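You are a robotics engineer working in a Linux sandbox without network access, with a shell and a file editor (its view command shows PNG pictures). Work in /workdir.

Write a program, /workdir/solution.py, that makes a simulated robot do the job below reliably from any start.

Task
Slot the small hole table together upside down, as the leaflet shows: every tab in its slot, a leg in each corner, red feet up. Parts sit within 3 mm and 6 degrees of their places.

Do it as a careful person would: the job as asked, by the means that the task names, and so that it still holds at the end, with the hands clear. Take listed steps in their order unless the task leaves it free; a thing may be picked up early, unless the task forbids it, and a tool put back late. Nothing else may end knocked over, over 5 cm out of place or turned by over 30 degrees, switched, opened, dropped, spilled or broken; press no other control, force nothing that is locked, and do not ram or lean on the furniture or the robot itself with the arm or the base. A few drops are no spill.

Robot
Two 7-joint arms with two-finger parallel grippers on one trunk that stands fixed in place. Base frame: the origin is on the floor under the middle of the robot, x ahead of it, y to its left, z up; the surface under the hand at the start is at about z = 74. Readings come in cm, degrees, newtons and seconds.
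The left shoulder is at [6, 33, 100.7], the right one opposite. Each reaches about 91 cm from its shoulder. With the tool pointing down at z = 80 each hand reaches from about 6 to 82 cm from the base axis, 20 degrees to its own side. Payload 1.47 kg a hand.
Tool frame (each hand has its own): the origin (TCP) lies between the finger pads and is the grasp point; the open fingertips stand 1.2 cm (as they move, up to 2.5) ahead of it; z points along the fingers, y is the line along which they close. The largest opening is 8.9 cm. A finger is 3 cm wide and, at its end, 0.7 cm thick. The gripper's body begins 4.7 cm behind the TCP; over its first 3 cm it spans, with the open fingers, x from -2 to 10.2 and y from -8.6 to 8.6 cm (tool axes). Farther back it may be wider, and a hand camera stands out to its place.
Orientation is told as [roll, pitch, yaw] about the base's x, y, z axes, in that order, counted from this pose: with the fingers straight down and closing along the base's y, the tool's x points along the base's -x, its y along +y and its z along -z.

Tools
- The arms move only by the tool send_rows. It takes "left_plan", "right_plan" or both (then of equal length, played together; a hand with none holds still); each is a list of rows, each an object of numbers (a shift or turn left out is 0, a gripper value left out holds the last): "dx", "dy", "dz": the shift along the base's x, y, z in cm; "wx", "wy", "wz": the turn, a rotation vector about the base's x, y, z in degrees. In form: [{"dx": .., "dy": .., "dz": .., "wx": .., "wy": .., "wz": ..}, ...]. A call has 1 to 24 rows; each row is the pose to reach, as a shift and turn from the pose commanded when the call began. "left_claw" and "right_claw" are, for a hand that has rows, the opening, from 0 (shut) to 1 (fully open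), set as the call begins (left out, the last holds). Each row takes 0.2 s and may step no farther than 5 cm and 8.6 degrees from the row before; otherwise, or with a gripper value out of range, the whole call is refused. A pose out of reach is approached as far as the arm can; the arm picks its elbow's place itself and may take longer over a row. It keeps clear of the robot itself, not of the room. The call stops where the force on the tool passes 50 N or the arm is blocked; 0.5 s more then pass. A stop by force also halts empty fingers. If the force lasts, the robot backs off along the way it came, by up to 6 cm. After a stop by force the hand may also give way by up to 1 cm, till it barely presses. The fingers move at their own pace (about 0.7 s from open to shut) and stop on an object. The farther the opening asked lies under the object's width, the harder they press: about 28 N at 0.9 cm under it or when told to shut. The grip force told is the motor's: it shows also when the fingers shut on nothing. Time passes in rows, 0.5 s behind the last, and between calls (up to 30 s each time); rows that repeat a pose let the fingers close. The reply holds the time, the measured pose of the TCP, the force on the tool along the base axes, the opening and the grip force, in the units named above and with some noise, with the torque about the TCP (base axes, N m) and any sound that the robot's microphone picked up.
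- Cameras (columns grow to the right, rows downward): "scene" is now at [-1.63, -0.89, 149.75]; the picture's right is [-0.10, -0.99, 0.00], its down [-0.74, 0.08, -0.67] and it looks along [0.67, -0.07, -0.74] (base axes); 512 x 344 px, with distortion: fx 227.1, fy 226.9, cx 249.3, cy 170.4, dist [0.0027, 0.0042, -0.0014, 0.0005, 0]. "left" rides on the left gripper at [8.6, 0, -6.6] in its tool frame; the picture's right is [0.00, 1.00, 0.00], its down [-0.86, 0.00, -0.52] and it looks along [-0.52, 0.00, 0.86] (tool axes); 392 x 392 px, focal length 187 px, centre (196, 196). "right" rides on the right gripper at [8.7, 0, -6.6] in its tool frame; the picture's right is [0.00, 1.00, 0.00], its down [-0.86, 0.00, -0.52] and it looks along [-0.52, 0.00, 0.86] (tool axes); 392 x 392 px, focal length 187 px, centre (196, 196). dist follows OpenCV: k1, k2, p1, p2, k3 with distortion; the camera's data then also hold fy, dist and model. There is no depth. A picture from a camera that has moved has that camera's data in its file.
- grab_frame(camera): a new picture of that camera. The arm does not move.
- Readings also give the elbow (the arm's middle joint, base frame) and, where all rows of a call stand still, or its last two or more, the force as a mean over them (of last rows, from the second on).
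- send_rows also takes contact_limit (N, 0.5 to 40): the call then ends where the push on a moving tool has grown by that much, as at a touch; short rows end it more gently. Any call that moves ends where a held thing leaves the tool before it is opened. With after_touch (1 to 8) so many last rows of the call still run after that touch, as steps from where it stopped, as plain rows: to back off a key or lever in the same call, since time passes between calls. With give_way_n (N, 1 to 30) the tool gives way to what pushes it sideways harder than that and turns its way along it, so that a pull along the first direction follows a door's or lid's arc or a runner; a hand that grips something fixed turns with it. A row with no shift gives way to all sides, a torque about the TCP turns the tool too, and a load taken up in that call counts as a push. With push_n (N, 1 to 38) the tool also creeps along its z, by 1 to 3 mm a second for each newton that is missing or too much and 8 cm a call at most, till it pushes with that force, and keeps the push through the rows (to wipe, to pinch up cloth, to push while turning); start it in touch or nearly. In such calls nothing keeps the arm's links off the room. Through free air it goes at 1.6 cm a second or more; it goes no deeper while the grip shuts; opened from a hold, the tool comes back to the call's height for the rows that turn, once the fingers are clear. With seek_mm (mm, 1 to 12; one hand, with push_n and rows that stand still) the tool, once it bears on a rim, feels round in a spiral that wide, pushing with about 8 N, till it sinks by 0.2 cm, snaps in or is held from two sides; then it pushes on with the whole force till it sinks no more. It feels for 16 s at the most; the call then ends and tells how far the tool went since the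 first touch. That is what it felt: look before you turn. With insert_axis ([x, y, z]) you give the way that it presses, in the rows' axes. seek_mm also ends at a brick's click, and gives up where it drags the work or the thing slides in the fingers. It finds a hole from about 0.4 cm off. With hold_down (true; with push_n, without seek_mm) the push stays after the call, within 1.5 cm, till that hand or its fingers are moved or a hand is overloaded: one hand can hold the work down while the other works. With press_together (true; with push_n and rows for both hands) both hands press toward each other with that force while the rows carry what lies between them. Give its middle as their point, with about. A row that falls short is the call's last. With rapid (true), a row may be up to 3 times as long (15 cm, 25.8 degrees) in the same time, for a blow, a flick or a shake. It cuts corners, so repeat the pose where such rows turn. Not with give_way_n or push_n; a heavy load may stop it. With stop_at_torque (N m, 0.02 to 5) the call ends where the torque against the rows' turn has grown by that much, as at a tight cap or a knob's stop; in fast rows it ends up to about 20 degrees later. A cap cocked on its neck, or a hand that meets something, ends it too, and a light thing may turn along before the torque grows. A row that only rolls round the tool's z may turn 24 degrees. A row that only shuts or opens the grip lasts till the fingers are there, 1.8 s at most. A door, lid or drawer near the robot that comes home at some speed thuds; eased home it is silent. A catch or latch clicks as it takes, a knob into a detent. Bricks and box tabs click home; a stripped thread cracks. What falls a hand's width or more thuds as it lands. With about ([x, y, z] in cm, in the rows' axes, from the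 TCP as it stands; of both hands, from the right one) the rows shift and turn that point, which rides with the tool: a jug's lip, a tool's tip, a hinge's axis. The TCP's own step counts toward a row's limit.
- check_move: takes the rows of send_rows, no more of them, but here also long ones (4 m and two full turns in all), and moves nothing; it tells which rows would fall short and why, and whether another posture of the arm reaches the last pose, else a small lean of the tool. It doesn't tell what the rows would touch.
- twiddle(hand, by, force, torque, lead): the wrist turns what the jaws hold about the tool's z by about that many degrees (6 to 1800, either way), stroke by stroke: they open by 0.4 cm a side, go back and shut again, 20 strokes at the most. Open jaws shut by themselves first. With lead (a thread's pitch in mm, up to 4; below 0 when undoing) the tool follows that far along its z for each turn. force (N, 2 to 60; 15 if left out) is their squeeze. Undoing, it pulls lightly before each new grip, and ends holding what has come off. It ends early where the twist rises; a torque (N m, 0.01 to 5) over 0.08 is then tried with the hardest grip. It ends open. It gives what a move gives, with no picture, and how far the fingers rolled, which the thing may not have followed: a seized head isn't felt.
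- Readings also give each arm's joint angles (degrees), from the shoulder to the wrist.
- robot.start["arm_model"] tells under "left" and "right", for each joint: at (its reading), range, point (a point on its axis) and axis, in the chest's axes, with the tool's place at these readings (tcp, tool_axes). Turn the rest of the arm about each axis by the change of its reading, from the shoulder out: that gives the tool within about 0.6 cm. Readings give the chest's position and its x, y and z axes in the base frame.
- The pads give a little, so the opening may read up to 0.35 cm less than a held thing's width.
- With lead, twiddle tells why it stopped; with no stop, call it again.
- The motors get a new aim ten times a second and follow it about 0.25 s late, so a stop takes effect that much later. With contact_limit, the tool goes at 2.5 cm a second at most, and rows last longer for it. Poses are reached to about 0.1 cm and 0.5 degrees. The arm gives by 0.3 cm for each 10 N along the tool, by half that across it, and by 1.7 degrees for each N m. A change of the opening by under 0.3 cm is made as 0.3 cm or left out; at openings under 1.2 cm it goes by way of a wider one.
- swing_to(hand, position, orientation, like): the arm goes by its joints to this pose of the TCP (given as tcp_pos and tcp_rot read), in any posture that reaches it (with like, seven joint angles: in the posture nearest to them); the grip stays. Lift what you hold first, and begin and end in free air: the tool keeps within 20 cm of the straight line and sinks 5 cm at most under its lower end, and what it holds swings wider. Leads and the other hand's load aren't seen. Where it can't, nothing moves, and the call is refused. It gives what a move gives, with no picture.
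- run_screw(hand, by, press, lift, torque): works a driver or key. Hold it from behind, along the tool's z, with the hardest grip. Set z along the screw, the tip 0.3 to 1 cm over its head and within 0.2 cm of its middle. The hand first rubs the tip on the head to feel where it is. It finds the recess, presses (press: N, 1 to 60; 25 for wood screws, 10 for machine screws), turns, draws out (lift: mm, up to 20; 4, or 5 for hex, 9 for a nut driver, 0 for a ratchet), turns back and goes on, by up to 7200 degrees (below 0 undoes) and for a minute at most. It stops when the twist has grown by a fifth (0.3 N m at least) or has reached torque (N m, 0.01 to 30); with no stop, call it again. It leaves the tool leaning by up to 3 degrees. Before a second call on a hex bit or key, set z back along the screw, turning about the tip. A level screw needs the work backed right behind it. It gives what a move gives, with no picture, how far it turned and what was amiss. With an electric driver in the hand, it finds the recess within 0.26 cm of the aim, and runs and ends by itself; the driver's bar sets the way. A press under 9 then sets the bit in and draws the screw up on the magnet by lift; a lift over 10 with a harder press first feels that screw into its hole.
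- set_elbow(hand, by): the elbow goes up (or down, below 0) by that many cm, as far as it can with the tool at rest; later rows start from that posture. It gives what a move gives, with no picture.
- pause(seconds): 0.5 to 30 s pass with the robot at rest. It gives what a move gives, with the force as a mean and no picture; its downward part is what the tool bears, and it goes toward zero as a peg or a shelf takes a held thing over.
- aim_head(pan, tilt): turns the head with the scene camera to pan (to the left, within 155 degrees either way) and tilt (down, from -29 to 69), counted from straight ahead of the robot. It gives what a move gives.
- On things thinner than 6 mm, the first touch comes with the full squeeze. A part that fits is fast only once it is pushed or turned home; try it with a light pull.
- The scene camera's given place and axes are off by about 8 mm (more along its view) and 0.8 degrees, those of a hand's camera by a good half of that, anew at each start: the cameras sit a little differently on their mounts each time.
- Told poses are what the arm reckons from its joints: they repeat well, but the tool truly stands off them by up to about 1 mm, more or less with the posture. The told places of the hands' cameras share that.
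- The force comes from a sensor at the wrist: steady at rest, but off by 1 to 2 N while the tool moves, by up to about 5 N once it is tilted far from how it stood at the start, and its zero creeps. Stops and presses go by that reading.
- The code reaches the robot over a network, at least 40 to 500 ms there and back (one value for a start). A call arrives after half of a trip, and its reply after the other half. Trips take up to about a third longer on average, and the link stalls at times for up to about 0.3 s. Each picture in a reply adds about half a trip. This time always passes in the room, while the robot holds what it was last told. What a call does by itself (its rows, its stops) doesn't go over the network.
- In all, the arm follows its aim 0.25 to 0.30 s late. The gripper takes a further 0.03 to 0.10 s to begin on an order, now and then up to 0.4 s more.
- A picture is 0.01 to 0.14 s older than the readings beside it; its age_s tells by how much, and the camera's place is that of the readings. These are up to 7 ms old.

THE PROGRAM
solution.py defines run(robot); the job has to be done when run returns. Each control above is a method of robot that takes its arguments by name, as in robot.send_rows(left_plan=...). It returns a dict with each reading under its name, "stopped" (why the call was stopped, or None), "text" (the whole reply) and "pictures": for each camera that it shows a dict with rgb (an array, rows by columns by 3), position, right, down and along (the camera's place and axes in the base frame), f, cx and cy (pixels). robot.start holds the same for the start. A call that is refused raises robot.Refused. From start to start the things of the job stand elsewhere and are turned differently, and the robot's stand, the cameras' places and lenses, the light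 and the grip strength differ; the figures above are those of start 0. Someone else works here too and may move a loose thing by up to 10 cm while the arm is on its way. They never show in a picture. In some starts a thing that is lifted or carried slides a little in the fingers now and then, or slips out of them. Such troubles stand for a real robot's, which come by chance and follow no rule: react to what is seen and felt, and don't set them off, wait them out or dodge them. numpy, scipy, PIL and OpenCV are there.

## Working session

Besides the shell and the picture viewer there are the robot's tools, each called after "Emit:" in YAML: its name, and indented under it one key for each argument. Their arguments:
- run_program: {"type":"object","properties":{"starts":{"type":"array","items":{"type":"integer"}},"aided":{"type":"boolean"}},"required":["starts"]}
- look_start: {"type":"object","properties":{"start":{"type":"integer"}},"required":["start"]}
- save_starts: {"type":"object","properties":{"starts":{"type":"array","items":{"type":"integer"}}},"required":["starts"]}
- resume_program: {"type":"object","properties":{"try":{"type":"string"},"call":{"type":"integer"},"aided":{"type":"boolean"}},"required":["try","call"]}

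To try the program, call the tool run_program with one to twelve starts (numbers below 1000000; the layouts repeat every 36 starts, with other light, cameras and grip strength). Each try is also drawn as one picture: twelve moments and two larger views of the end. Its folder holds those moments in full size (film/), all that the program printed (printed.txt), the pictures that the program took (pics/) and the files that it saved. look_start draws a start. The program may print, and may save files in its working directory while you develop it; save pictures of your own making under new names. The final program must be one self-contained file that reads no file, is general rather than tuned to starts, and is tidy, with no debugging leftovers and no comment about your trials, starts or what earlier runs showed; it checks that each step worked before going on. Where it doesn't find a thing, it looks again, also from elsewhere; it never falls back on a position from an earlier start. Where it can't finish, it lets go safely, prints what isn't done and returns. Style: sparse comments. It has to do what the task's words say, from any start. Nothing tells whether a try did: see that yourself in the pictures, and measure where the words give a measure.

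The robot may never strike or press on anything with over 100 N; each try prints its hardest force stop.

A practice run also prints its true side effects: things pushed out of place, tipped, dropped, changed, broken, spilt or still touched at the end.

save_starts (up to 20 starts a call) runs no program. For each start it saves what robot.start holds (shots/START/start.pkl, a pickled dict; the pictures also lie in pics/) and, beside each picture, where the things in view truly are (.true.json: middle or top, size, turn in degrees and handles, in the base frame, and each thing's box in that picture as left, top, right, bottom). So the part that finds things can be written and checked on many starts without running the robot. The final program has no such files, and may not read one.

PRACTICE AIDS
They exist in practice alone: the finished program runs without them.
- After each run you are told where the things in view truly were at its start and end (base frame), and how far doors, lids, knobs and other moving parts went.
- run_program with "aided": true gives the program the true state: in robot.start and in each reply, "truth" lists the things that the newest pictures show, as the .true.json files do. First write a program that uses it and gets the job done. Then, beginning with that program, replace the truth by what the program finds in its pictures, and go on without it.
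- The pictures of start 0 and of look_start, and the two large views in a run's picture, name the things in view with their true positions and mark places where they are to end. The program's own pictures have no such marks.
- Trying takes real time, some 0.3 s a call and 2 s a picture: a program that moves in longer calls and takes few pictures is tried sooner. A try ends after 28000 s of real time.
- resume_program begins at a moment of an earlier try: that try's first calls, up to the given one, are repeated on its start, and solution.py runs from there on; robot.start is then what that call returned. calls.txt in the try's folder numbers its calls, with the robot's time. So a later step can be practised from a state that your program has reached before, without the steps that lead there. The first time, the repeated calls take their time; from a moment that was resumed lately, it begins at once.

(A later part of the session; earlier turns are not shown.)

```bash
cd /workdir && cat src/00_head.py src/10_vision.py
```

```text
"""Slots the small hole table together upside down: ribs, aprons, then legs.

Lengths are in cm, angles in degrees. Poses are 4x4 matrices in the base frame.
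A hand's frame has z toward the wrist and x away from its camera; a part's
frame lies in the middle of its top, with z up and x along its length.
"""
import collections
import contextlib
import itertools

import cv2
import numpy as np
from scipy import fft
from scipy.ndimage import map_coordinates
from scipy.optimize import linear_sum_assignment
from scipy.spatial.transform import Rotation

TABLE = 74.0
PLATE_HALF = (12.8, 10.3)
PLATE_THICK = 0.6
PLATE_TOP = TABLE + PLATE_THICK
STRIP_THICK, STRIP_BODY, TAB = 0.4, 4.5, 0.5
RACK_TOP = 5.4
LEG_SIDE, LEG_BODY, FOOT_RADIUS, FOOT = 4.0, 10.4, 1.6, 0.6

# Half length, tab middle and half length, hole radius and middles, notch middle and edge.
STRIPS = {
    'long rib': (11.75, 4.0, 1.2, 1.18, (-4, 0, 4), 7.5, 'top'),
    'cross rib': (9.25, 2.4, 1.0, 1.18, (0,), 5.0, 'bottom'),
    'long apron': (12.2, 8.2, 1.2, 0.78, (-10, -5, 0, 5, 10), None, None),
    'short apron': (9.25, 5.6, 1.0, 0.78, (-7.5, -2.5, 2.5, 7.5), None, None),
}

# The leaflet's steps in order: each part's places on the plate as x, y, yaw.
STEPS = {
    'long rib': [(0, 5.0, 0), (0, -5.0, 0)],
    'cross rib': [(7.5, 0, 90), (-7.5, 0, 90)],
    'long apron': [(0, 9.52, 0), (0, -9.52, 0)],
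    'short apron': [(12.02, 0, 90), (-12.02, 0, 90)],
    'leg': [(x, y, 0) for x in (9.76, -9.76) for y in (7.26, -7.26)],
}


# ---------------------------------------------------------------- geometry

def frame(x=0.0, y=0.0, z=0.0, yaw=0.0, tilt=0.0, roll=0.0):
    (ca, cb, cc), (sa, sb, sc) = (f(np.radians([yaw, tilt, roll])) for f in (np.cos, np.sin))
    return np.array([[ca * cb, ca * sb * sc - sa * cc, ca * sb * cc + sa * sc, x],
                     [sa * cb, sa * sb * sc + ca * cc, sa * sb * cc - ca * sc, y],
                     [-sb, cb * sc, cb * cc, z],
                     [0, 0, 0, 1]])


def angles(pose):
    """Yaw, tilt and roll, as frame takes them."""
    return np.degrees([np.arctan2(pose[1, 0], pose[0, 0]), -np.arcsin(np.clip(pose[2, 0], -1, 1)),
                       np.arctan2(pose[2, 1], pose[2, 2])])


def heading(pose):
    return angles(pose)[0]


def wrap(angle, period=360):
    return (angle + period / 2) % period - period / 2


def inverse(pose):
    out = np.eye(4)
    out[:3, :3] = pose[:3, :3].T
    out[:3, 3] = -pose[:3, 3] @ pose[:3, :3]
    return out


def apply(pose, points):
    return np.asarray(points, float) @ pose[:3, :3].T + pose[:3, 3]


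def shifted(pose, x=0.0, y=0.0, z=0.0):
    return frame(x, y, z) @ pose


def at_least(pose, height):
    return shifted(pose, z=max(0, height - pose[2, 3]))


def turn_between(a, b):
    """Rotation vector, about the base's axes, that takes pose a to pose b."""
    return Rotation.from_matrix(b[:3, :3] @ a[:3, :3].T).as_rotvec(degrees=True)


def distance(a, b):
    return np.linalg.norm(a[:3, 3] - b[:3, 3])


def box(pose, xs, ys, zs):
    """A box as its centre's pose, with its half sizes in the last row."""
    low, high = np.sort([xs, ys, zs]).T
    out = pose @ frame(*(low + high) / 2)
    out[3, :3] = (high - low) / 2
    return out


def grown(b, margin):
    out = b.copy()
    out[3, :3] += margin
    return out


def carried(pose, boxes):
    """Boxes given in the frame of pose, in the base frame."""
    out = np.array(boxes, float)
    out[:, :3] = pose[:3, :3] @ out[:, :3]
    out[:, :3, 3] += pose[:3, 3]
    return out


def clearance(first, second):
    """Least gap between two sets of boxes, by separating axes; below 0 where they overlap."""
    if not len(first) or not len(second):
        return np.inf
    a, b = (np.array(side, float) for side in (first, second))
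    # Pairs whose upright bounding boxes lie far apart need no closer look.
    extent_a, extent_b = ((np.abs(side[:, :3, :3]) @ side[:, 3, :3, None])[..., 0] for side in (a, b))
    rough = (np.abs(a[:, None, :3, 3] - b[:, :3, 3]) - extent_a[:, None] - extent_b).max(2)
    i, j = np.nonzero(rough <= max(3, rough.min()))
    a, b = a[i], b[j]
    sides_a, sides_b = (side[:, :3, :3].transpose(0, 2, 1) for side in (a, b))
    crossed = np.cross(sides_a[:, :, None], sides_b[:, None]).reshape(-1, 9, 3)
    axes = np.concatenate([sides_a, sides_b, crossed], 1)
    length = np.linalg.norm(axes, axis=2)
    gaps = np.abs(axes @ (a - b)[:, :3, 3:])
    for side in (a, b):
        gaps -= np.abs(axes @ side[:, :3, :3]) @ side[:, 3, :3, None]
    return np.where(length > 1e-3, gaps[..., 0] / np.maximum(length, 1e-3), -np.inf).max(1).min()


def hidden(eye, points, boxes):
    """Which points have a box between them and the eye."""
    out = np.zeros(len(points), bool)
    for b in boxes:
        start = (eye - b[:3, 3]) @ b[:3, :3]
        ray = (points - eye) @ b[:3, :3] + 1e-9
        near, far = (-b[3, :3] - start) / ray, (b[3, :3] - start) / ray
        enter, leave = np.minimum(near, far).max(1), np.maximum(near, far).min(1)
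        out |= (enter < leave) & (enter < 0.995) & (enter > 0)
    return out


# ---------------------------------------------------------------- shapes

def line(a, b, spacing=0.6):
    """Samples along a flat outline that has its material on the left: x, y and direction."""
    a, b = np.array(a, float), np.array(b, float)
    length = np.linalg.norm(b - a)
    count = max(1, round(length / spacing) - 1)
    share = np.arange(1, count + 1)[:, None] / (count + 1)
    return np.c_[a + share * (b - a), np.tile((b - a) / length, (count, 1))]


def path(*corners):
    return np.vstack([line(a, b) for a, b in zip(corners, corners[1:])])


def rectangle(x, y, half_x, half_y, hole=False):
    corners = [(x + i * half_x, y + j * half_y) for i, j in ((-1, -1), (1, -1), (1, 1), (-1, 1), (-1, -1))]
    return path(*corners[::-1 if hole else 1])


def circle(x, y, radius, hole=False, count=12):
    angle = np.arange(count) * 2 * np.pi / count
    sense = -1 if hole else 1
    return np.c_[x + radius * np.cos(angle), y + radius * np.sin(angle),
                 -sense * np.sin(angle), sense * np.cos(angle)]


def extrude(outline, face, depth, shown=(1, 0, 1)):
    """Edge samples of an outline on a face: point, direction, the normals of face and wall, the
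    wall's depth, and whether the edge shows when the eye sees the face, the wall, or both."""
    count = len(outline)
    flat = np.zeros((count, 1))
    along = np.c_[outline[:, 2:], flat] @ face[:3, :3].T
    normal = np.tile(face[:3, 2], (count, 1))
    return np.c_[apply(face, np.c_[outline[:, :2], flat]), along, normal, np.cross(along, normal),
                 flat + depth, flat, flat + shown]


def plate_edges():
    cuts = [circle(x, y, 0.78, True) for x in (-10, -5, 0, 5, 10) for y in (-7.5, -2.5, 2.5, 7.5)]
    for kind, (_, tab, half, *_) in STRIPS.items():
        for (x, y, yaw), side in itertools.product(STEPS[kind], (-tab, tab)):
            cuts.append(rectangle(x, side, 0.23, half, True) if yaw else rectangle(side, y, half, 0.23, True))
    return extrude(np.vstack(cuts + [rectangle(0, 0, *PLATE_HALF)]), frame(), PLATE_THICK)


def strip_edges(kind):
    end, tab, half, radius, holes, notch, edge = STRIPS[kind]
    low, middle, gap = -STRIP_BODY, -STRIP_BODY / 2, 0.25
    top, bottom = [(end, 0), (0, 0)], [(0, low), (tab - half, low), (tab - half, low - TAB),
                                       (tab + half, low - TAB), (tab + half, low), (end, low)]
    if edge == 'top':
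        top[1:1] = [(notch + gap, 0), (notch + gap, middle), (notch - gap, middle), (notch - gap, 0)]
    if edge == 'bottom':
        bottom[-1:-1] = [(notch - gap, low), (notch - gap, middle), (notch + gap, middle), (notch + gap, low)]
    right = path(*bottom, *top)
    outline = np.vstack([right, right * [-1, 1, 1, -1]])
    cuts = np.vstack([circle(x, middle, radius, True) for x in holes])
    faces = [frame(yaw=yaw) @ frame(y=-STRIP_THICK / 2, roll=90) for yaw in (0, 180)]
    ends = np.vstack([line((x, -np.sign(x) * 0.2), (x, np.sign(x) * 0.2), 0.1) for x in (end, -end)])
    return np.vstack([extrude(ends, frame(), 0)] + [extrude(cuts, face, STRIP_THICK) for face in faces]
                     + [extrude(outline, face, STRIP_THICK, (1, 1, 1)) for face in faces])


def leg_edges():
    half, contour = LEG_SIDE / 2 - 0.085, (1, 1, 0)
    side = path((-half, -LEG_BODY), (half, -LEG_BODY), (half, 0), (-half, 0))
    faces = [frame(yaw=yaw) @ frame(y=-half, z=-FOOT, roll=90) for yaw in (0, 90, 180, 270)]
    foot = circle(0, 0, FOOT_RADIUS, count=20)
    return np.vstack([extrude(foot, frame(z=-0.1), 0, (1, 0, 0)), extrude(foot, frame(z=-FOOT), 0, (0, 1, 1))]
                     + [extrude(side, face, LEG_SIDE, contour) for face in faces])


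EDGES = {'plate': plate_edges(), 'leg': leg_edges(), **{kind: strip_edges(kind) for kind in STRIPS}}


class Part:
    def __init__(self, kind, pose):
        self.kind, self.pose = kind, pose

    @property
    def box(self):
        if self.kind == 'plate':
            (x, y), depth = PLATE_HALF, PLATE_THICK
        elif self.kind == 'leg':
            x, y, depth = LEG_SIDE / 2, LEG_SIDE / 2, LEG_BODY + FOOT
        else:
            x, y, depth = STRIPS[self.kind][0], STRIP_THICK / 2, STRIP_BODY + TAB
        return box(self.pose, (-x, x), (-y, y), (-depth, 0))

    @property
    def centre(self):
        return self.box[:3, 3]

    @property
    def upright(self):
        return self.pose[2, 2] > 0.98 and abs(self.pose[2, 0]) < 0.02

    def on(self, base):
        """The part in the frame in which base, its own frame so far, is given."""
        return Part(self.kind, base @ self.pose)


SEATS = [Part(kind, frame(x, y, LEG_BODY + FOOT if kind == 'leg' else STRIP_BODY, yaw))
         for kind, places in STEPS.items() for x, y, yaw in places]


def fingertip(opening):
    return np.interp(opening, (0, 4.3, 7.3, 8.9), (2.44, 2.2, 1.75, 1.23))


def gripper_boxes(opening):
    half, tip, here = opening / 2, -fingertip(opening), frame()
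    wide = 6 + 0.3 * opening
    camera = box(here, (-10.2, -3.8), (-4.5, 4.5), (4.7, 9))
    boxes = [camera, box(here, (-2.2, 2.2), (-wide, wide), (4.7, 9)), box(here, (-3.8, 0), (-6, 6), (5.2, 9)),
             box(here, (-4.5, 4.8), (-6.5, 6.5), (7.6, 30))]
    finger = (0.9, 0, 1.2), (1.2, 1.2, 4), (1.8, 4, 5.3), (2.6, 5.3, 7.2)
    for side, (thick, start, end) in itertools.product((-1, 1), finger):
        boxes.append(box(here, (-1.5, 1.5), (side * half, side * (half + thick)), (tip + start, tip + end)))
    return np.array(boxes)


# ---------------------------------------------------------------- vision

def directions(picture):
    """Edge directions as complex numbers of twice their normal's angle, from 0 (faint) to 1 in size."""
    slope = cv2.Sobel(picture, -1, 1, 0) + 1j * cv2.Sobel(picture, -1, 0, 1)
    return (slope ** 2).sum(2) / ((np.abs(slope) ** 2).sum(2) + 70 ** 2)


class View:
    """A picture with its camera. mount holds that camera's offset from its told place."""

    def __init__(self, picture, mount=None, blockers=()):
        self.rgb = np.asarray(picture['rgb'], np.float32)
        self.directions = directions(self.rgb)
        self.told = np.eye(4)
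        axes = np.column_stack([picture[key] for key in ('right', 'down', 'along')])
        self.told[:3] = np.c_[Rotation.from_matrix(axes).as_matrix(), picture['position']]
        self.focal = np.array([picture['f'], picture.get('fy', picture['f'])])
        self.centre = np.array([picture['cx'], picture['cy']]) - 0.5
        self.radial = np.asarray(picture.get('dist', (0, 0)))[:2]
        self.mount = np.zeros(6) if mount is None else mount
        self.blockers = list(blockers)

    @property
    def pose(self):
        return self.told @ frame(*self.mount)

    def pixels(self, points):
        """Where points of the camera's frame fall in the picture."""
        flat = points[..., :2] / np.maximum(points[..., 2:], 0.1)
        square = np.minimum((flat ** 2).sum(-1, keepdims=True), 4)
        return flat * (1 + square * (self.radial[0] + square * self.radial[1])) * self.focal + self.centre

    def project(self, points):
        return self.pixels(apply(inverse(self.pose), points))

    def on_level(self, pixel, z):
        pose = self.pose
        ray = (pixel - self.centre) / self.focal @ pose[:3, :2].T + pose[:3, 2]
        return pose[:3, 3] + ray * (z - pose[2, 3]) / np.minimum(ray[..., 2:], -1e-3)

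    def shows(self, points, blockers=()):
        pixels = self.project(points)
        seen = ((pixels > 3) & (pixels < np.array(self.rgb.shape[1::-1]) - 4)).all(1)
        seen[seen] = ~hidden(self.pose[:3, 3], points[seen], self.blockers + list(blockers))
        return seen

    def colours(self, pixels):
        rows = np.clip(pixels, -9, 999).astype(np.float32).reshape(len(pixels), -1, 2)
        found = cv2.remap(self.rgb, rows, None, cv2.INTER_CUBIC, borderMode=cv2.BORDER_REPLICATE)
        return found.reshape(pixels.shape[:-1] + (3,))


class Sight:
    """The edges of a part that one view shows."""

    def __init__(self, view, part, blockers=()):
        edges = EDGES[part.kind]
        self.view = view
        to_camera = inverse(view.pose) @ part.pose
        sight = inverse(to_camera)[:3, 3] - edges[:, :3]
        face, wall = ((sight * edges[:, i:i + 3]).sum(1) > 0 for i in (6, 9))
        self.edges = edges
        pixels, normals = self.normals(to_camera)
        below = view.pixels(apply(to_camera, edges[:, :3] - edges[:, 6:9] * edges[:, 12:13]))
        width = np.abs(((below - pixels) * normals).sum(1))
        keep = edges[np.arange(len(edges)), 13 + face + 2 * wall] > 0
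        # A wall that is only a pixel wide blurs into its edge.
        keep &= ~(wall & (width > 0.3) & (width < 1.5))
        # Seen edge on, a strip shows only its top.
        if part.kind in STRIPS:
            keep &= (np.abs(sight[:, 1]) > 0.06 * np.linalg.norm(sight, axis=1)) | (edges[:, 2] > -0.01)
        self.edges = edges[keep & view.shows(apply(part.pose, edges[:, :3]), blockers)]

    def normals(self, to_camera):
        pixels = self.view.pixels(apply(to_camera, self.edges[:, :3]))
        along = self.view.pixels(apply(to_camera, self.edges[:, :3] + 0.01 * self.edges[:, 3:6])) - pixels
        along /= np.linalg.norm(along, axis=1, keepdims=True) + 1e-12
        return pixels, along[:, ::-1] * [1, -1]

    def likeness(self, to_camera):
        """For each edge, from -1 to 1, how well the picture shows it right where it is expected."""
        pixels, normals = self.normals(to_camera)
        shown = map_coordinates(self.view.directions, pixels.T[::-1], order=1)
        return (shown * (normals @ [1, -1j]) ** 2).real

    def locate(self, to_camera, reach):
        """Finds each edge within reach pixels of where it is expected."""
        self.found = np.zeros(len(self.edges), bool)
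        self.pixels, self.across = self.normals(to_camera)
        if not len(self.edges):
            return
        steps = np.arange(-reach - 1, reach + 1.01, 0.25)
        grid = (self.pixels[:, None, None] + steps[:, None, None] * self.across[:, None, None]
                + np.array([[-1], [0], [1]]) * (self.across[:, ::-1] * [1, -1])[:, None, None])
        # Blur is even on both sides of an edge only in linear light.
        light = np.maximum(self.view.colours(grid).mean(2), 1) ** 2.2
        profile = light / (2.2 * light.mean((1, 2), keepdims=True) ** (1.2 / 2.2))
        slope, steps = np.linalg.norm(profile[:, 4:] - profile[:, :-4], axis=2), steps[2:-2]
        before, here, after = slope[:, :-2], slope[:, 1:-1], slope[:, 2:]
        merit = here * (here >= before) * (here > after) * np.exp(-(steps[1:-1] / reach) ** 2)
        best = np.arange(len(merit)), merit.argmax(1)
        bend = np.minimum(before[best] - 2 * here[best] + after[best], -1e-6)
        offset = steps[1:-1][best[1]] + 0.125 * (before[best] - after[best]) / bend
        self.found = merit[best] > 8
        self.pixels = self.pixels + offset[:, None] * self.across

    def misses(self, to_camera):
        expected = self.view.pixels(apply(to_camera, self.edges[self.found, :3]))
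        return ((self.pixels[self.found] - expected) * self.across[self.found]).sum(1)


def fit(sights, transforms, spread, reaches=(4, 3, 2, 1.5), located=False):
    """Finds the small offsets x, about spread in size, at which the part-to-camera transforms(x)
    lay the sights on their pictures. Returns x, and the share and count of edges that agree."""
    spread = np.asarray(spread, float)
    x = np.zeros(len(spread))

    def misses(offsets):
        return np.concatenate([s.misses(t) for s, t in zip(sights, transforms(offsets * spread))])

    for reach in reaches:
        if not located:
            for sight, transform in zip(sights, transforms(x * spread)):
                sight.locate(transform, reach)
        miss = misses(x)
        slopes = np.column_stack([(misses(x + d) - miss) / 0.01 for d in 0.01 * np.eye(len(x))])
        change = np.zeros(len(x))
        for _ in range(6):
            weight = 4 / (1 + ((miss + slopes @ change) / (0.2 * reach)) ** 2)
            weighted = slopes.T * weight
            change = -np.linalg.solve(weighted @ slopes + np.eye(len(x)), weighted @ miss + x)
        x += change
    for sight, transform in zip(sights, transforms(x * spread)):
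        sight.count = int((np.abs(sight.misses(transform)) < 0.6).sum())
    count = sum(sight.count for sight in sights)
    return x * spread, count / max(1, sum(len(sight.edges) for sight in sights)), count


def refine(part, views, blockers=(), spread=(1, 1, 0.03, 8, 0, 0), reaches=(4, 3, 2, 1.5), fitted=(), starts=()):
    """Fits a part to views; spread tells how free it is along and about its own axes. fitted lists
    the parts that ride on it, and starts further offsets to begin from."""
    places = [frame()] + [seat.pose for seat in fitted]
    group = [part] + [seat.on(part.pose) for seat in fitted]
    boxes = [member.box for member in group]
    sights = [Sight(view, member, list(blockers) + boxes[:i] + boxes[i + 1:])
              for view in views for i, member in enumerate(group)]
    best = None
    for start in (frame(), *starts):
        to_cameras = [inverse(view.pose) @ part.pose @ start for view in views]
        x, support, count = fit(sights, lambda x: [to_camera @ frame(*x) @ place for to_camera in to_cameras
                                                   for place in places], spread, reaches)
        if best is None or count > 1.1 * best.count:
            best = Part(part.kind, part.pose @ start @ frame(*x))
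            best.support, best.count, best.sights = support, count, sights
            best.counts = [sight.count for sight in sights]
    return best


def leaning(roll):
    return frame(z=-STRIP_BODY, roll=roll) @ frame(z=STRIP_BODY)


def refit(part, views, blockers, spread):
    """Fits a part from several starts, since neighbouring edges are easily taken for each other."""
    starts = [frame(y=0.35), frame(y=-0.35)]
    if part.kind == 'leg':
        starts += [frame(0.35), frame(-0.35)]
    else:
        starts += [leaning(roll) for roll in (8, -8) if spread[5]]
        starts += [frame(x) for x in (0.7, -0.7, 1.4, -1.4, 2.1, -2.1) if spread[0] > 0.3]
    seen = refine(part, views, blockers, spread, starts=starts)
    seen.support *= not lacks_foot(seen, views, blockers)
    return seen


def presence(part, views, blockers):
    """How well the views show a part in its place, from -1 to 1, and by what angle it leans there.
    None if they show too little of that place."""
    sights = [Sight(view, part, blockers) for view in views]
    if sum(len(sight.edges) for sight in sights) < 30:
        return None

    def likeness(offset):
        return np.concatenate([s.likeness(inverse(s.view.pose) @ part.pose @ offset) for s in sights]).mean()

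    best, lean = max((likeness(leaning(roll)), roll) for roll in ([0] if part.kind == 'leg' else range(-16, 17)))
    raised = max(likeness(frame(z=z, tilt=tilt)) for z, tilt in ((0.5, 0), (0.3, 2), (0.3, -2)))
    return best * (raised < best + 0.05 and not lacks_foot(part, views, blockers)), lean


class Area:
    """A level patch of the table, in square cells."""

    def __init__(self, xs, ys, cell=0.2):
        self.cell = cell
        self.points = np.stack(np.meshgrid(np.arange(*xs, cell), np.arange(*ys, cell)), -1)

    @classmethod
    def around(cls, pose, radius, cell=0.2):
        x, y = pose[:2, 3]
        return cls((x - radius, x + radius), (y - radius, y + radius), cell)

    def picture(self, view, z, blockers=()):
        """The view as seen from straight above at height z, and which cells it shows."""
        points = np.dstack([self.points, np.full(self.points.shape[:2], z)])
        coarse = points[::3, ::3]
        seen = view.shows(coarse.reshape(-1, 3), blockers).reshape(coarse.shape[:2]).astype(np.uint8)
        seen = cv2.resize(seen, points.shape[1::-1], interpolation=cv2.INTER_NEAREST)
        return view.colours(view.project(points)), cv2.erode(seen, np.ones((5, 5))) > 0

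    def directions(self, views, z, blockers=()):
        total, count = 0, 0
        for view in views:
            picture, seen = self.picture(view, z, blockers)
            total = total + seen * directions(picture)
            count = count + seen
        return total / np.maximum(count, 1)

    def search(self, views, z, outline, yaws, count, apart, blockers=()):
        """The poses at height z at which a flat outline lies best on the views' edges."""
        size = self.points.shape[:2]
        pad = int(np.abs(outline[:, :2]).max() * 1.5 / self.cell)
        shape = [fft.next_fast_len(n + pad) for n in size]
        spectrum = fft.fft2(self.directions(views, z, blockers).astype(np.complex64), shape)
        best, best_yaw = np.full(size, -1.0), np.zeros(size)
        for yaw in yaws:
            spin = np.exp(1j * np.radians(yaw))
            at = -(outline[:, :2] @ [1, 1j]) * spin / self.cell
            stamp = np.zeros(shape, np.complex64)
            np.add.at(stamp, (np.rint(at.imag).astype(int), np.rint(at.real).astype(int)),
                      -np.conj((outline[:, 2:] @ [1, 1j]) * spin) ** 2 / len(outline))
            score = fft.ifft2(spectrum * fft.fft2(stamp)).real[:size[0], :size[1]]
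            best_yaw[score > best] = yaw
            best = np.maximum(best, score)
        found = []
        for _ in range(count):
            cell = np.unravel_index(best.argmax(), size)
            pose = frame(*self.points[cell], z, best_yaw[cell])
            found.append((pose, best[cell]))
            local = np.abs((self.points - pose[:2, 3]) @ pose[:2, :2])
            best[(local < apart).all(2)] = -1
        return found

    def bare_table(self, views, blockers):
        """For each cell, how far it lies from anything that is neither table nor among the blockers."""
        votes = np.zeros(self.points.shape[:2])
        for view in views:
            picture, seen = self.picture(view, TABLE, [grown(b, 0.6) for b in blockers])
            # Seen at a slant, a table's side would pass for its top.
            seen &= np.linalg.norm(self.points - view.pose[:2, 3], axis=2) < 0.75 * (view.pose[2, 3] - TABLE)
            shade = np.log(cv2.GaussianBlur(picture, (0, 0), 0.7).clip(0) + 8)
            tint = shade - shade[..., 1:2] * (1, 0, 1)
            warm = seen & (tint[..., 0] - tint[..., 2] > 0.3)
            if warm.sum() > 100:
                wood = (np.abs(tint - np.median(tint[warm], 0)) < (0.12, 0.7, 0.2)).all(2)
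                votes += seen * np.where(wood, 1.1, -1)
        bare = votes > 0
        for b in blockers:
            gap = (np.abs((self.points - b[:2, 3]) @ b[:2, :3]) - b[3, :3]).max(2)
            bare |= (gap < 1.5) | (gap < 4) & (votes == 0)
        return cv2.distanceTransform(np.pad(bare, 1).astype(np.uint8), cv2.DIST_L2, 5)[1:-1, 1:-1] * self.cell

    def value(self, cells, points):
        index = (np.atleast_2d(points)[:, :2] - self.points[0, 0]) / self.cell
        return map_coordinates(cells, index.T[::-1], order=1)


def top_outline(kind, face=frame()):
    """The outline of the part's face that lies level on top when the part has the pose face."""
    edges = EDGES[kind]
    points, along = apply(face, edges[:, :3]), edges[:, 3:6] @ face[:3, :3].T
    keep = (np.abs(points[:, 2]) < 0.01) & (np.abs(along[:, 2]) < 0.01)
    return np.c_[points[keep, :2], along[keep, :2]]


def find_plate(views, area, blockers=(), spread=(1, 1, 0.03, 8, 0, 0), fitted=(), yaws=range(0, 180, 2)):
    """The plate, with the parts fitted in it, or None."""
    guesses = [pose for pose, _ in area.search(views, PLATE_TOP, top_outline('plate'), yaws, 4, 2, blockers)]
    tops = [top_outline(seat.kind, shifted(seat.pose, z=-STRIP_BODY)) for seat in fitted if seat.kind != 'leg']
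    if len(tops) > 2:
        found = area.search(views, PLATE_TOP + STRIP_BODY, np.vstack(tops), yaws, 4, 2, blockers)
        guesses += [shifted(pose, z=-STRIP_BODY) for pose, _ in found]
    fits = [Part('plate', pose) for pose in guesses]
    for _ in range(2):
        fits = [refine(plate, views, blockers, spread, fitted=fitted) for plate in fits]
    best = max(fits, key=lambda plate: plate.count)
    return best if best.support > (0.52 if fitted else 0.6) and best.count > 60 else None


def calibrate(plates):
    """From one hand's separate fits of the resting plate: its camera's mount, and the plate."""
    sights = [plate.sights[0] for plate in plates]
    start = frame(*plates[0].pose[:2, 3], PLATE_TOP, heading(plates[0].pose))
    starts = [start @ frame(yaw=180 * round((heading(plate.pose) - heading(start)) / 180)) for plate in plates]

    def transforms(x):
        return [inverse(sight.view.told @ frame(*x[:6])) @ shifted(pose, *x[6:9] + sag) @ frame(yaw=x[9])
                for sight, pose, sag in zip(sights, starts, x[10:].reshape(-1, 3))]

    spread = [1, 1, 1, 1, 1, 1, 3, 3, 0.1, 3] + [0.03] * 3 * len(sights)
    x, support, _ = fit(sights, transforms, spread, (100, 10, 3, 1.5, 1.5), located=True)
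    return x[:6], Part('plate', shifted(start, *x[6:9]) @ frame(yaw=x[9])), support


def is_red(view, level=0.28):
    red, green, blue = cv2.split(cv2.GaussianBlur(view.rgb, (0, 0), 0.8))
    return (red - np.maximum(green, blue)) > level * (red + green + blue + 30)


def lacks_foot(part, views, blockers):
    """Whether the part is a leg and the views show no red where its foot should be."""
    if part.kind != 'leg':
        return False
    points = apply(part.pose, np.c_[circle(0, 0, 1.1)[:, :2], np.full(12, -FOOT / 2)])
    blockers = [box(part.pose, (-2.2, 2.2), (-2.2, 2.2), (-FOOT, -FOOT - LEG_BODY)), *blockers]
    red = []
    for view in views:
        column, row = np.rint(view.project(points[view.shows(points, blockers)])).astype(int).T
        red += list(cv2.dilate(is_red(view, 0.17).astype(np.uint8), np.ones((3, 3)))[row, column])
    return len(red) > 5 and np.mean(red) < 0.3


def red_spots(view):
    """The middles and areas, in pixels, of the picture's red patches."""
    _, _, stats, middles = cv2.connectedComponentsWithStats(is_red(view).astype(np.uint8))
    return zip(middles[1:], stats[1:, cv2.CC_STAT_AREA])


def find_standing_legs(views, blockers=(), base=TABLE):
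    top, legs = base + LEG_BODY + FOOT, []
    for view in views:
        eye = view.pose
        for middle, area in red_spots(view):
            spot = view.on_level(middle, top - FOOT / 4)
            ray = spot - eye[:3, 3]
            depth = ray @ eye[:3, 2]
            expected = np.pi * (FOOT_RADIUS * view.focal[0]) ** 2 * -ray[2] / depth ** 3
            if not 0.6 < area / expected < 2 or any(np.linalg.norm(leg.pose[:2, 3] - spot[:2]) < 2.5 for leg in legs):
                continue
            fits = [refine(Part('leg', frame(*spot[:2], top, yaw)), views, blockers, (0.5, 0.5, 0.01, 10, 0, 0))
                    for yaw in range(0, 90, 15)]
            best = max(fits, key=lambda leg: leg.count)
            if best.support > 0.45 and best.count > 40:
                legs.append(best)
    return legs


def tell_strip(line_pose, views, kinds, blockers):
    """Which strip lies along that line, and where on it, going by holes, notches and ends."""
    best = None
    for kind in kinds:
        sights = [Sight(view, Part(kind, line_pose), blockers) for view in views]
        for sight in sights:
            sight.edges = sight.edges[np.abs(sight.edges[:, 3]) < 0.9]
        starts = [inverse(sight.view.pose) @ line_pose for sight in sights]
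        for x in np.arange(-4, 4.01, 0.15):
            scores = np.concatenate([s.likeness(start @ frame(x)) for s, start in zip(sights, starts)])
            score = scores.sum() / (len(scores) + 20)
            if best is None or score > best.likeness:
                best = Part(kind, line_pose @ frame(x))
                best.likeness = score
    return best


def find_upright_strips(views, area, top, kinds, count, blockers=()):
    """Strips that stand on edge with their top at that height."""
    found = area.search(views, top, top_outline('short apron'), np.arange(0, 180, 1.5), count, (14, 1.5), blockers)
    lines = [Part('short apron', pose) for pose, score in found if score > 0.4]
    strips = []
    for strip in lines:
        others = [other.box for other in lines if other is not strip] + list(blockers)
        strip = refine(strip, views, others, (0.01, 0.2, 0.005, 2, 0, 0), (2, 1.5))
        strip = tell_strip(strip.pose, views, kinds, others)
        seen = refine(strip, views, others, (0.2, 0.2, 0.005, 2, 0, 0), (2, 1.5))
        if strip.likeness > 0.25 and sum(count > 40 for count in seen.counts) > 1:
            strips.append(seen)
    return strips
```

```bash
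cd /workdir && cat src/11_stray.py src/20_arm.py src/25_grasps.py
```

```text
def clues(view, known, on_table):
    """What a view shows beyond the known parts, in four layers: two for the directions of edges,
    one for grey where table should be (below 0 for wood), and one for red."""
    size = view.rgb.shape[1::-1]
    grid = np.stack(np.meshgrid(*(np.arange(1, n, 2) - 0.5 for n in size)), -1)
    ground = view.on_level(grid.reshape(-1, 2), TABLE + 0.05)
    boxes = [part.box for part in known]

    def enlarged(mask, margin):
        mask = cv2.resize(mask.reshape(grid.shape[:2]).astype(np.uint8), size)
        return cv2.erode(mask, np.ones((margin, margin)))

    free = enlarged(~hidden(view.pose[:3, 3], ground, view.blockers), 7)
    open_ground = enlarged(~hidden(view.pose[:3, 3], ground, boxes), 3)
    table = enlarged(on_table(ground), 3) * free
    shade = np.log(cv2.GaussianBlur(view.rgb, (0, 0), 0.8) + 15)
    warmth = shade[..., 0] - shade[..., 2]
    wood = np.percentile(warmth[table * open_ground > 0], 60) if (table * open_ground).any() else 0.5
    red = is_red(view)
    grey = np.clip((wood - 0.25 - warmth) / 0.1, -1, 1) * ~red
    edges = table * cv2.dilate((grey >= 0).astype(np.uint8), np.ones((5, 5)))
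    for part in known:
        lines = EDGES[part.kind][view.shows(apply(part.pose, EDGES[part.kind][:, :3]), boxes)]
        ends = [view.project(apply(part.pose, lines[:, :3] + side * lines[:, 3:6])) for side in (-0.3, 0.3)]
        cv2.polylines(edges, np.rint(np.stack(ends, 1)).astype(np.int32), False, 0, 3)
    edges = edges * directions(200 * shade)
    layers = edges.real, edges.imag, np.where(grey > 0, open_ground * table, free) * grey, red * open_ground
    return np.dstack(layers).astype(np.float32)


def surface(kind):
    """Points on a part's grey body and on its red foot."""
    if kind == 'leg':
        body = list(itertools.product((-1.4, 1.4), (-1.4, 1.4), np.arange(-10.4, -1, 1.1)))
        return np.array(body), np.c_[circle(0, 0, 1.2, count=8)[:, :2], np.full(8, -0.2)]
    end, _, _, radius, holes, *_ = STRIPS[kind]
    body = [(x, 0, z) for x in np.linspace(0.4 - end, end - 0.4, int(1.4 * end)) for z in (-0.4, -2.25, -4.1)
            if z != -2.25 or np.abs(np.subtract(holes, x)).min() > radius + 0.3]
    return np.array(body), np.zeros((0, 3))


class Stray:
    """Looks for a part that may lie anyhow: random guesses at its pose climb toward the clues."""

    def __init__(self, kind, views, known, on_table):
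        self.kind, self.views = kind, views
        self.boxes = [part.box for part in known]
        self.clues = [clues(view, known, on_table) for view in views]
        self.rng = np.random.default_rng(0)
        shape = Part(kind, frame()).box
        self.centre, self.half = shape[:3, 3], shape[3, :3]

    def blurred(self, blur):
        gain = np.float32([1 + blur / 2, 1 + blur / 2, 1, 1])
        return [cv2.GaussianBlur(clue, (0, 0), blur) * gain for clue in self.clues]

    def guesses(self, near, radius, count):
        rng = self.rng
        roll = rng.choice([0, 90, -90], count) + rng.uniform(-60, 60, count) * (rng.random(count) < 0.4)
        tilt = rng.uniform(-45, 45, count) * (rng.random(count) < 0.35) * (self.kind != 'leg')
        turns = Rotation.from_euler('ZYX', np.c_[rng.uniform(0, 360, count), tilt, roll], degrees=True).as_matrix()
        heights = TABLE + rng.choice([0.3, 0.3, 0.3, 1.5, 3, 5.2], count) + np.abs(turns[:, 2]) @ self.half
        return turns, np.c_[near[:2] + rng.uniform(-radius, radius, (count, 2)), heights]

    def scores(self, turns, centres, layers, step):
        edges = EDGES[self.kind]
        edges = edges[(edges[:, 7] < 0.5) | (self.kind == 'leg')][::step]
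        body, foot = surface(self.kind)
        points = (np.vstack([edges[:, :3], body, foot]) - self.centre).T.astype(np.float32)
        first, second = len(edges), len(edges) + len(body)
        total = 0
        for view, layer in zip(self.views, layers):
            turn = (view.pose[:3, :3].T @ turns).astype(np.float32)
            x, y, z = (turn @ points + apply(inverse(view.pose), centres)[..., None].astype(np.float32)).swapaxes(0, 1)
            x, y = x / np.maximum(z, 1), y / np.maximum(z, 1)
            (fx, fy), (cx, cy) = view.focal.tolist(), view.centre.tolist()
            shown = cv2.remap(layer, x * fx + cx, y * fy + cy, cv2.INTER_LINEAR)
            dx, dy, dz = (turn @ edges[:, 3:6].T.astype(np.float32)).swapaxes(0, 1)
            dx, dy = dx - x[:, :first] * dz, dy - y[:, :first] * dz
            fitting = (shown[:, :first, 0] * (dy * dy - dx * dx) - shown[:, :first, 1] * 2 * dx * dy)
            total += (fitting / (dx * dx + dy * dy + 0.05)).mean(1)
            total += shown[:, first:second, 2].mean(1) * 0.5 + shown[:, second:, 3].sum(1) * 0.04
        return total / len(self.views)

    def part(self, turn, centre):
        pose = frame(*centre - turn @ self.centre)
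        pose[:3, :3] = turn
        return Part(self.kind, pose)

    def climb(self, turns, centres, layers, step, size):
        rng, half = self.rng, self.half
        score = self.scores(turns, centres, layers, step)
        swing = 35 / np.hypot(np.roll(half, 1), np.roll(half, 2))
        for _ in range(100):
            scale = size * rng.choice([0.3, 1, 2]) * (rng.random((len(turns), 6)) < 0.6)
            change = rng.normal(0, 1, scale.shape) * scale * np.r_[0.3 + half / 15, swing]
            flip = np.diag([1, -1, -1]) if rng.random() < 0.1 else np.eye(3)
            turned = turns @ flip @ Rotation.from_rotvec(change[:, 3:], degrees=True).as_matrix()
            moved = centres + (turns @ change[:, :3, None])[..., 0]
            moved[:, 2] = np.maximum(moved[:, 2], TABLE - 0.2 + np.abs(turned[:, 2]) @ half)
            new = self.scores(turned, moved, layers, step)
            better = new > score
            turns[better], centres[better], score[better] = turned[better], moved[better], new[better]
        return score

    def candidates(self, near, radius):
        turns, centres = self.guesses(near, radius, 150000)
        for blur, count, step in ((5, 800, 4), (2.5, 250, 2), (1.2, 60, 1)):
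            layers = self.blurred(blur)
            score = np.concatenate([self.scores(turns[i:i + 3000], centres[i:i + 3000], layers, step)
                                    for i in range(0, len(turns), 3000)])
            best = self.distinct(turns, centres, score, count, 0.3 + blur / 4)
            if not best:
                return []
            turns, centres = turns[best], centres[best]
            score = self.climb(turns, centres, layers, step, blur / 5)
        return [self.part(turns[i], centres[i]) for i in self.distinct(turns, centres, score, 8, 0.6)]

    def distinct(self, turns, centres, score, count, overlap):
        """The best guesses that differ from each other and don't lie inside known parts."""
        order = np.argsort(-score)[:4 * count + 60]
        keys = np.rint(np.c_[centres[order] / 1.5, 3 * turns[order, :, 2]])
        order = order[np.sort(np.unique(keys, axis=0, return_index=True)[1])][:2 * count + 30]
        return [i for i in order if clearance([self.part(turns[i], centres[i]).box], self.boxes) > -overlap][:count]

    def settle(self, part):
        """Fits the part closely: square to the table if it looks so, else at any slant."""
        free = refit(part, self.views, self.boxes, (0.3, 0.3, 0.3, 3, 3, 4))
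        if not free.support:
            return free
        free = refine(free, self.views, self.boxes, (0.2, 0.2, 0.2, 2, 2, 3), (2, 1.5))
        up = free.pose[2, :3]
        axis = np.round(up)
        if up @ axis < np.cos(np.radians(10)) or np.abs(axis).sum() != 1:
            return free
        level = frame()
        level[:3, :3] = Rotation.from_rotvec(np.cross(axis, up)).as_matrix()
        level = free.pose @ frame(*self.centre) @ level @ frame(*-self.centre)
        level = refit(Part(part.kind, level), self.views, self.boxes, (0.3, 0.3, 0.3, *3 * np.abs(axis[::-1])))
        return level if level.support > free.support - 0.04 else free

    def find(self, near, hints=(), radius=14):
        """The likely parts, each with a merit; hints are parts at poses worth a look."""
        found = list(hints) + self.candidates(near, radius)
        if self.kind == 'leg':
            found += [Part('leg', part.pose @ frame(z=-LEG_BODY - 2 * FOOT, roll=180)) for part in found]
        found = [self.settle(part) for part in found]
        layers = self.blurred(1.2)
        for part in found:
            part.merit = self.scores(part.pose[None, :3, :3], part.centre[None], layers, 1)[0] * part.support ** 2
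        self.found = found  # dev
        return [part for part in found if part.support > 0.5 and part.count > 70 and part.merit > 0.1]

# ---------------------------------------------------------------- arms

ROW_KEYS = ('dx', 'dy', 'dz', 'wx', 'wy', 'wz')
FULL_OPENING = 8.9
ARM_LENGTH, WRIST_BACK, WRIST_ASIDE = 64.9, 24.7, 7.6
CAMERA = frame(-8.6, 0, 6.6)


class Trouble(Exception):
    """A step that can't be done as things stand."""


class OutOfReach(Trouble):
    """The arm stopped short without meeting anything."""


class Slipped(Trouble):
    def __init__(self, part):
        super().__init__(f'a {part.kind} slipped out of the fingers')
        self.part = part


class Hand:
    def __init__(self, robot, side):
        self.robot, self.side = robot, side
        self.outward = 1 if side == 'left' else -1
        model = robot.start['arm_model'][side]
        self.pivots = np.add(robot.start['chest position'], model['point'])
        self.axes = model['axis'] / np.linalg.norm(model['axis'], axis=1, keepdims=True)
        self.limits = np.transpose(model['range'])
        self.shoulder = self.pivots[0]
        self.home = frame(*self.shoulder[:2] + (32, 15 * self.outward), TABLE + 38, 180 + 20 * self.outward)
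        self.mount = np.zeros(6)
        self.held = self.grasp = None
        self.read(robot.start)
        self.aim, self.first_pose, self.first_joints = self.pose, self.pose, self.joints

    def read(self, reply):
        roll, tilt, yaw = reply[self.side + '_tcp_rot']
        self.pose = frame(*reply[self.side + '_tcp_pos'], yaw, tilt, roll)
        self.force = np.array(reply[self.side + '_contact_force'])
        self.torque = np.array(reply[self.side + '_torque'])  # dev
        self.width = reply[self.side + '_grip_width']
        self.joints = np.array(reply[self.side + '_joint angles'])
        self.stopped = reply['stopped']
        if self.held and self.width < self.grasp.width / 2:
            part, self.held, self.aim = self.load(), None, self.pose
            raise Slipped(part)

    def bearing(self, pose):
        x, y, _ = apply(pose, (0, 0, WRIST_BACK)) - self.shoulder
        return np.degrees(np.arctan2(y, x))

    def reserve(self, pose):
        """How far inside its reach the arm is at a pose; below 0 outside, or where the wrist would wind up."""
        x, y, z = apply(inverse(pose), self.shoulder) - (0, 0, WRIST_BACK)
        stretch = np.hypot(z, np.hypot(x, y) - WRIST_ASIDE)
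        winding = abs(wrap(heading(pose) - self.bearing(pose) - 180))
        return min(ARM_LENGTH - stretch, stretch - 22, (125 - winding) / 3)

    def ease(self, pose):
        """0 where the hand works freely at and above a pose, less near its limits."""
        if pose[2, 2] < 0.2:
            return -np.inf
        reserve = min(self.reserve(pose), self.reserve(shifted(pose, z=7)), pose[1, 3] * self.outward + 30)
        return min(reserve - 5, 0) / 1.5 if reserve > 1 else -np.inf

    def forward(self, joints):
        """The hand's pose at these joint angles, and how it shifts and turns with each of them."""
        turns = Rotation.from_rotvec(self.axes * (joints - self.first_joints)[:, None], degrees=True).as_matrix()
        link, lines = frame(), []
        for pivot, axis, turn in zip(self.pivots, self.axes, turns):
            lines.append((apply(link, pivot), link[:3, :3] @ axis))
            link = link @ np.block([[turn, (pivot - turn @ pivot)[:, None]], [0, 0, 0, 1]])
        pose, (pivots, axes) = link @ self.first_pose, np.swapaxes(lines, 0, 1)
        return pose, np.c_[np.radians(np.cross(axes, pose[:3, 3] - pivots)), axes].T

    def posture(self, pose):
        """Joint angles, with the elbow up and short of their limits, that reach a pose; or None."""
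        for wrist in ((-25, 60, 0), (0, 110, 100), (0, 110, -100)):
            joints = usual = np.array([-self.outward * self.bearing(pose) - 20, 30, 35, 100, *wrist])
            for step in range(30):
                reached, slopes = self.forward(joints)
                miss = np.r_[(pose - reached)[:3, 3], turn_between(reached, pose)]
                if step > 8 and np.abs(miss).max() < 0.3:
                    return joints
                drift = 0.2 * (usual - joints) * (np.arange(7) < 3) * (step < 6)
                damped = slopes @ slopes.T + 0.002 * np.eye(6)
                change = drift + slopes.T @ np.linalg.solve(damped, miss - slopes @ drift)
                joints = np.clip(joints + change / max(1, np.abs(change).max() / 30), *self.limits + [[8], [-8]])
        return None

    def cramped(self):
        """Whether the wrist has flipped over or a joint is near its limit."""
        return self.joints[5] < 0 or np.abs(self.limits - self.joints).min() < 15

    def way(self, start, goal, step=4.5, turn=8):
        """Poses from start to goal; the hand turns the way round that doesn't wind up its wrist."""
        ends = np.array([np.r_[pose[:3, 3], angles(pose)] for pose in (start, goal)])
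        if np.linalg.norm(turn_between(start, goal)) > 30:
            for end, pose in zip(ends, (start, goal)):
                end[3] = self.bearing(pose) + (end[3] - self.bearing(pose)) % 360
        else:
            ends[1, 3:] = ends[0, 3:] + wrap(ends[1, 3:] - ends[0, 3:])
        for count in itertools.count(max(1, int(np.ceil(distance(start, goal) / step)))):
            poses = [frame(*values) for values in np.linspace(*ends, count + 1)]
            if all(np.linalg.norm(turn_between(*pair)) <= turn for pair in zip(poses, poses[1:])):
                return poses[1:]

    def play(self, poses, opening=None, **options):
        """Goes through poses, counted from the last aim. Returns whether it got through."""
        if opening is not None and not self.held:
            options[self.side + '_claw'] = min(1.0, opening / FULL_OPENING)
        for first in range(0, len(poses), 24):
            rows = [np.r_[(pose - self.aim)[:3, 3], turn_between(self.aim, pose)] for pose in poses[first:first + 24]]
            options[self.side + '_plan'] = [dict(zip(ROW_KEYS, row.tolist())) for row in rows]
            self.read(self.robot.send_rows(**options))
            self.aim = self.pose if self.stopped else poses[first + len(rows) - 1]
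            if self.stopped:
                return False
        return True

    def move(self, *goals, step=4.5, opening=None, **options):
        """Goes along straight lines, starting in free air."""
        self.aim = self.pose
        ends = (self.aim,) + goals
        poses = [pose for start, end in zip(ends, goals) for pose in self.way(start, end, step) + [end]]
        # The motors take whole steps of 1 mm and half a degree.
        last = frame(*self.aim[:3, 3] + np.round((poses[-1] - self.aim)[:3, 3], 1))
        turn = np.round(2 * turn_between(self.aim, poses[-1])) / 2
        last[:3, :3] = Rotation.from_rotvec(turn, degrees=True).as_matrix() @ self.aim[:3, :3]
        return self.play(poses[:-2] + [last, last], opening, **options)

    def at(self, pose, slack=1):
        return distance(self.pose, pose) < 0.4 * slack and np.linalg.norm(turn_between(self.pose, pose)) < 2 * slack

    def swing(self, goal, obstacles):
        """Goes by the joints into a good posture. Where that is refused, rows first lead the arm part of the way."""
        posture = self.posture(goal)
        for _ in range(0 if posture is None else 6):
            try:
                self.read(self.robot.swing_to(hand=self.side, position=goal[:3, 3].tolist(),
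                                              orientation=angles(goal)[::-1].tolist(), like=posture.tolist()))
                self.aim = self.pose
                return
            except self.robot.Refused:
                postures = np.linspace(self.joints, posture, int(np.abs(posture - self.joints).sum() / 9) + 2)
                poses = [self.forward(joints)[0] for joints in postures[4:21:4]]
                log('   STAGES', len(postures), self.joints, posture, [round(clearance(self.boxes(pose), obstacles)) for pose in poses])
                if not poses or min(clearance(self.boxes(pose), obstacles) for pose in poses) < 3:
                    break
                self.move(*poses)
        raise OutOfReach('the arm could not unwind')

    def grip(self, opening):
        self.play([self.aim], opening)

    def rest(self, seconds=0.5):
        self.read(self.robot.pause(seconds=seconds))

    def load(self):
        """The held part in the base frame."""
        return self.held.on(self.pose)

    def boxes(self, pose=None):
        """The gripper and its load, with room for the load to slide down in the fingers."""
        pose = self.pose if pose is None else pose
        boxes = list(carried(pose, gripper_boxes(self.width)))
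        for sag in (0, 3) if self.held else ():
            boxes += list(carried(shifted(pose, z=-sag), [self.held.box]))
        return boxes

    def look(self):
        picture = self.robot.grab_frame(camera=self.side)['pictures'][self.side]
        return View(picture, self.mount, carried(self.pose, gripper_boxes(self.width)[1:]))

    def viewpoint(self, target, yaw, tilt, away):
        """A pose from which the camera sees target, moved toward or away from the shoulder as far as needed."""
        pose = frame(*target, yaw, tilt) @ frame(tilt=-25) @ frame(z=away) @ frame(tilt=25) @ inverse(CAMERA)
        inward = (self.shoulder - pose[:3, 3])[:2]
        for step in sorted(range(-14, 40), key=abs):
            moved = shifted(pose, *step * inward / np.linalg.norm(inward))
            if self.reserve(moved) > 2:
                return moved
        return None



# ---------------------------------------------------------------- grasps

# The hand's pose on a part before and after the fingers close.
Grasp = collections.namedtuple('Grasp', 'pose hold width opening cost')
Plan = collections.namedtuple('Plan', 'merit part hand start grasp end blocking')
NO_PLAN = -8


def alike(kind, pose):
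    """The poses in which a part looks the same."""
    return [pose @ frame(yaw=yaw) for yaw in range(0, 360, 90 if kind == 'leg' else 180)]


def nearest_alike(kind, pose, to):
    return min(alike(kind, pose), key=lambda other: np.linalg.norm(turn_between(other, to)))


def present_hold(hand):
    return Plan(0, hand.load(), hand, hand.load().pose, hand.grasp, None, [])


def swept(plan):
    """The gripper's boxes at the start of a plan and at its end."""
    poses = [plan.start @ plan.grasp.pose] + ([] if plan.end is None else [plan.end @ plan.grasp.hold])
    return np.vstack([carried(pose, gripper_boxes(plan.grasp.opening)) for pose in poses])


def cheapest(grasps, count):
    return sorted(grasps, key=lambda grasp: grasp.cost)[:count]


def way_out(hand_pose):
    """The steepest direction in which the fingers slide off what lies between them."""
    up = (0, 0, 1) - hand_pose[2, 1] * hand_pose[:3, 1]
    return up / np.linalg.norm(up)


def fitting_grasps(kind):
    """Grasps from above on a part that stands upright."""
    if kind == 'leg':
        holds = [(frame(max(0, tilt - 45) / 15, 0, -1.4, tilt=tilt), abs(tilt - 15) / 15)
                 for tilt in (15, 0, 30, 45, 60)]
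        return [Grasp(hold, hold, LEG_SIDE, 6.5, cost) for hold, cost in holds]
    holds = [(frame(x, 0, -0.6, tilt=tilt), abs(tilt - 25) / 12 + abs(x) / 2)
             for tilt, x in ((25, 0), (35, 0), (15, -1.5), (45, 0), (35, 2), (45, 2), (25, -2), (45, 4))]
    return [Grasp(hold, hold, STRIP_THICK, 2.2, cost) for hold, cost in holds]


def rescue_grasps(kind):
    """Grasps at either end of a part that may lie anyhow. A twisted one turns it as the fingers close."""
    found = []
    if kind == 'leg':
        styles = ((0, 6, 0.9), (0, 6, 1.6), (0, 4.8, 0.9), (-25, 7.2, 0.9), (25, 7.2, 0.9))
        for tilt, depth, (twist, opening, off) in itertools.product((-60, -45, -30, 0, 25, 50, 75), (3, 1.4), styles):
            hold = frame(off * np.sign(tilt), 0, -depth, tilt=tilt)
            cost = abs(twist) / 12 + (depth < 2) + (off > 1) + 1.5 * (opening < 5) + abs(tilt) / 60
            found.append(Grasp(frame(yaw=twist) @ hold, hold, LEG_SIDE, opening, cost))
    else:
        styles = ((0.6, 25, 2.2), (0.6, 0, 2.2), (0.6, 45, 2.2), (0.6, 10, 1.3), (-1.3, 0, 2.2))
        for x, (depth, tilt, opening), twist in itertools.product(np.arange(-7.5, 7.6, 1.5), styles, (0, -25, 25)):
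            pad, hand = frame(x, 0, -1), frame(z=1 - depth, tilt=tilt)
            cost = abs(x) / 2.5 + abs(twist) / 15 + 2 * (depth < 0) + (opening < 2) + abs(tilt - 15) / 30
            twisted = pad @ frame(roll=twist) @ hand
            found.append(Grasp(twisted, pad @ hand, STRIP_THICK, opening + abs(twist) / 20, cost))
    flip = frame(z=-(LEG_BODY + FOOT if kind == 'leg' else STRIP_BODY), roll=180)
    return found + [grasp._replace(pose=flip @ grasp.pose, hold=flip @ grasp.hold) for grasp in found]


def pinches():
    """Grasps on just the top edge of an upright strip, against which something may lean."""
    holds = [(frame(x, 0, fingertip(0) - depth), 2 + abs(x) / 2 + depth) for x in (0, -2, 2) for depth in (0.5, 0.9)]
    return [Grasp(hold, hold, STRIP_THICK, 1.6, cost) for hold, cost in holds]


def edge_grasps(kind):
    """Grasps across a strip that lies about flat, with the fingertips just short of its lower edge."""
    if kind == 'leg':
        return []
    _, tab, half, *_ = STRIPS[kind]
    found, tilts, twists = [], (0, 15, -15, 30), (0, -12, 12, -25, 25)
    for x, tilt, twist, yaw in itertools.product(np.arange(-6, 6.1, 1.5), tilts, twists, (0, 180)):
        overlap = half + 1.5 - abs(abs(x) - tab)
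        breadth = STRIP_BODY + TAB * (overlap > 0)
        width, drop = np.abs(frame(roll=twist)[1:3, 1:3]) @ (breadth, STRIP_THICK / 2)
        across = frame(x, 0, -breadth / 2, roll=90 + twist) @ frame(z=0.6 - drop / 2, yaw=yaw)
        hold = across @ frame(tilt / 25, tilt=tilt) @ frame(-1.5 * np.sign(tilt), 0, fingertip(width + 1.3))
        cost = x ** 2 * (10 + abs(tilt)) / 100 + abs(tilt) / 8 + abs(twist) / 12 + 2 * (-0.4 < overlap < 0.6)
        found.append(Grasp(hold, hold, width, width + 1.3, cost))
    return found


def pushes(part):
    """Ways to push a lying part: the place of contact, with x along the push, and the part's motion at each half cm."""
    axes = frame(*part.centre[:2], 0, lie(part))
    length, breadth, _ = np.abs(axes[:3, :3].T @ part.box[:3, :3]) @ part.box[3, :3]
    for turn, share in [(0, 0), (180, 0), *itertools.product((90, 270), (0, 0.5, -0.5, 0.95, -0.95))]:
        course, travel = axes @ frame(yaw=turn), np.arange(0, 15.1, 0.5)
        if share:
            pivot = course @ frame(-breadth, -np.sign(share) * length)
            turns = -np.degrees(travel / (length * (share + np.sign(share))))
            motions = [pivot @ frame(yaw=yaw) @ inverse(pivot) for yaw in turns if abs(yaw) < 50]
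        else:
            motions = [frame(*far * course[:2, 0]) for far in travel]
        yield course @ frame(-(breadth if turn % 180 else length), share * length), motions


def pushing_poses(part, contact):
    """Poses, with their costs, in which the closed fingertips stand half a cm behind a part."""
    fingers, found = gripper_boxes(0)[4:], []
    for height, turn, tilt in itertools.product((0, PLATE_THICK, 2.4, 5.2), range(0, 360, 90), (0, 25)):
        pose = contact @ frame(-4, 0, TABLE + height + 0.15, turn, tilt) @ frame(-1.5 * (tilt > 0), 0, fingertip(0))
        for _ in range(4):
            pose = shifted(pose, *contact[:2, 0] * (clearance(carried(pose, fingers), [part.box]) - 0.5))
        if clearance(carried(shifted(pose, *contact[:2, 0] * 1.2, 0.15), fingers), [part.box]) < 0:
            found.append((pose, height / 4 + tilt / 50 + (turn % 180 == 0)))
    return found


def lie(part):
    """The heading of a part's length."""
    x, y = part.pose[:2, 2 if part.kind == 'leg' else 0]
    return np.degrees(np.arctan2(y, x))


def straightening_grasps():
    holds = [frame(x, 0, 1, tilt=tilt) for x in (0, -2, 2) for tilt in (15, 25, 45)]
    return [Grasp(hold, hold, STRIP_THICK, 3.2, index / 10) for index, hold in enumerate(holds)]


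def by_edges(grasp):
    return abs(grasp.hold[2, 1]) > 0.5
```

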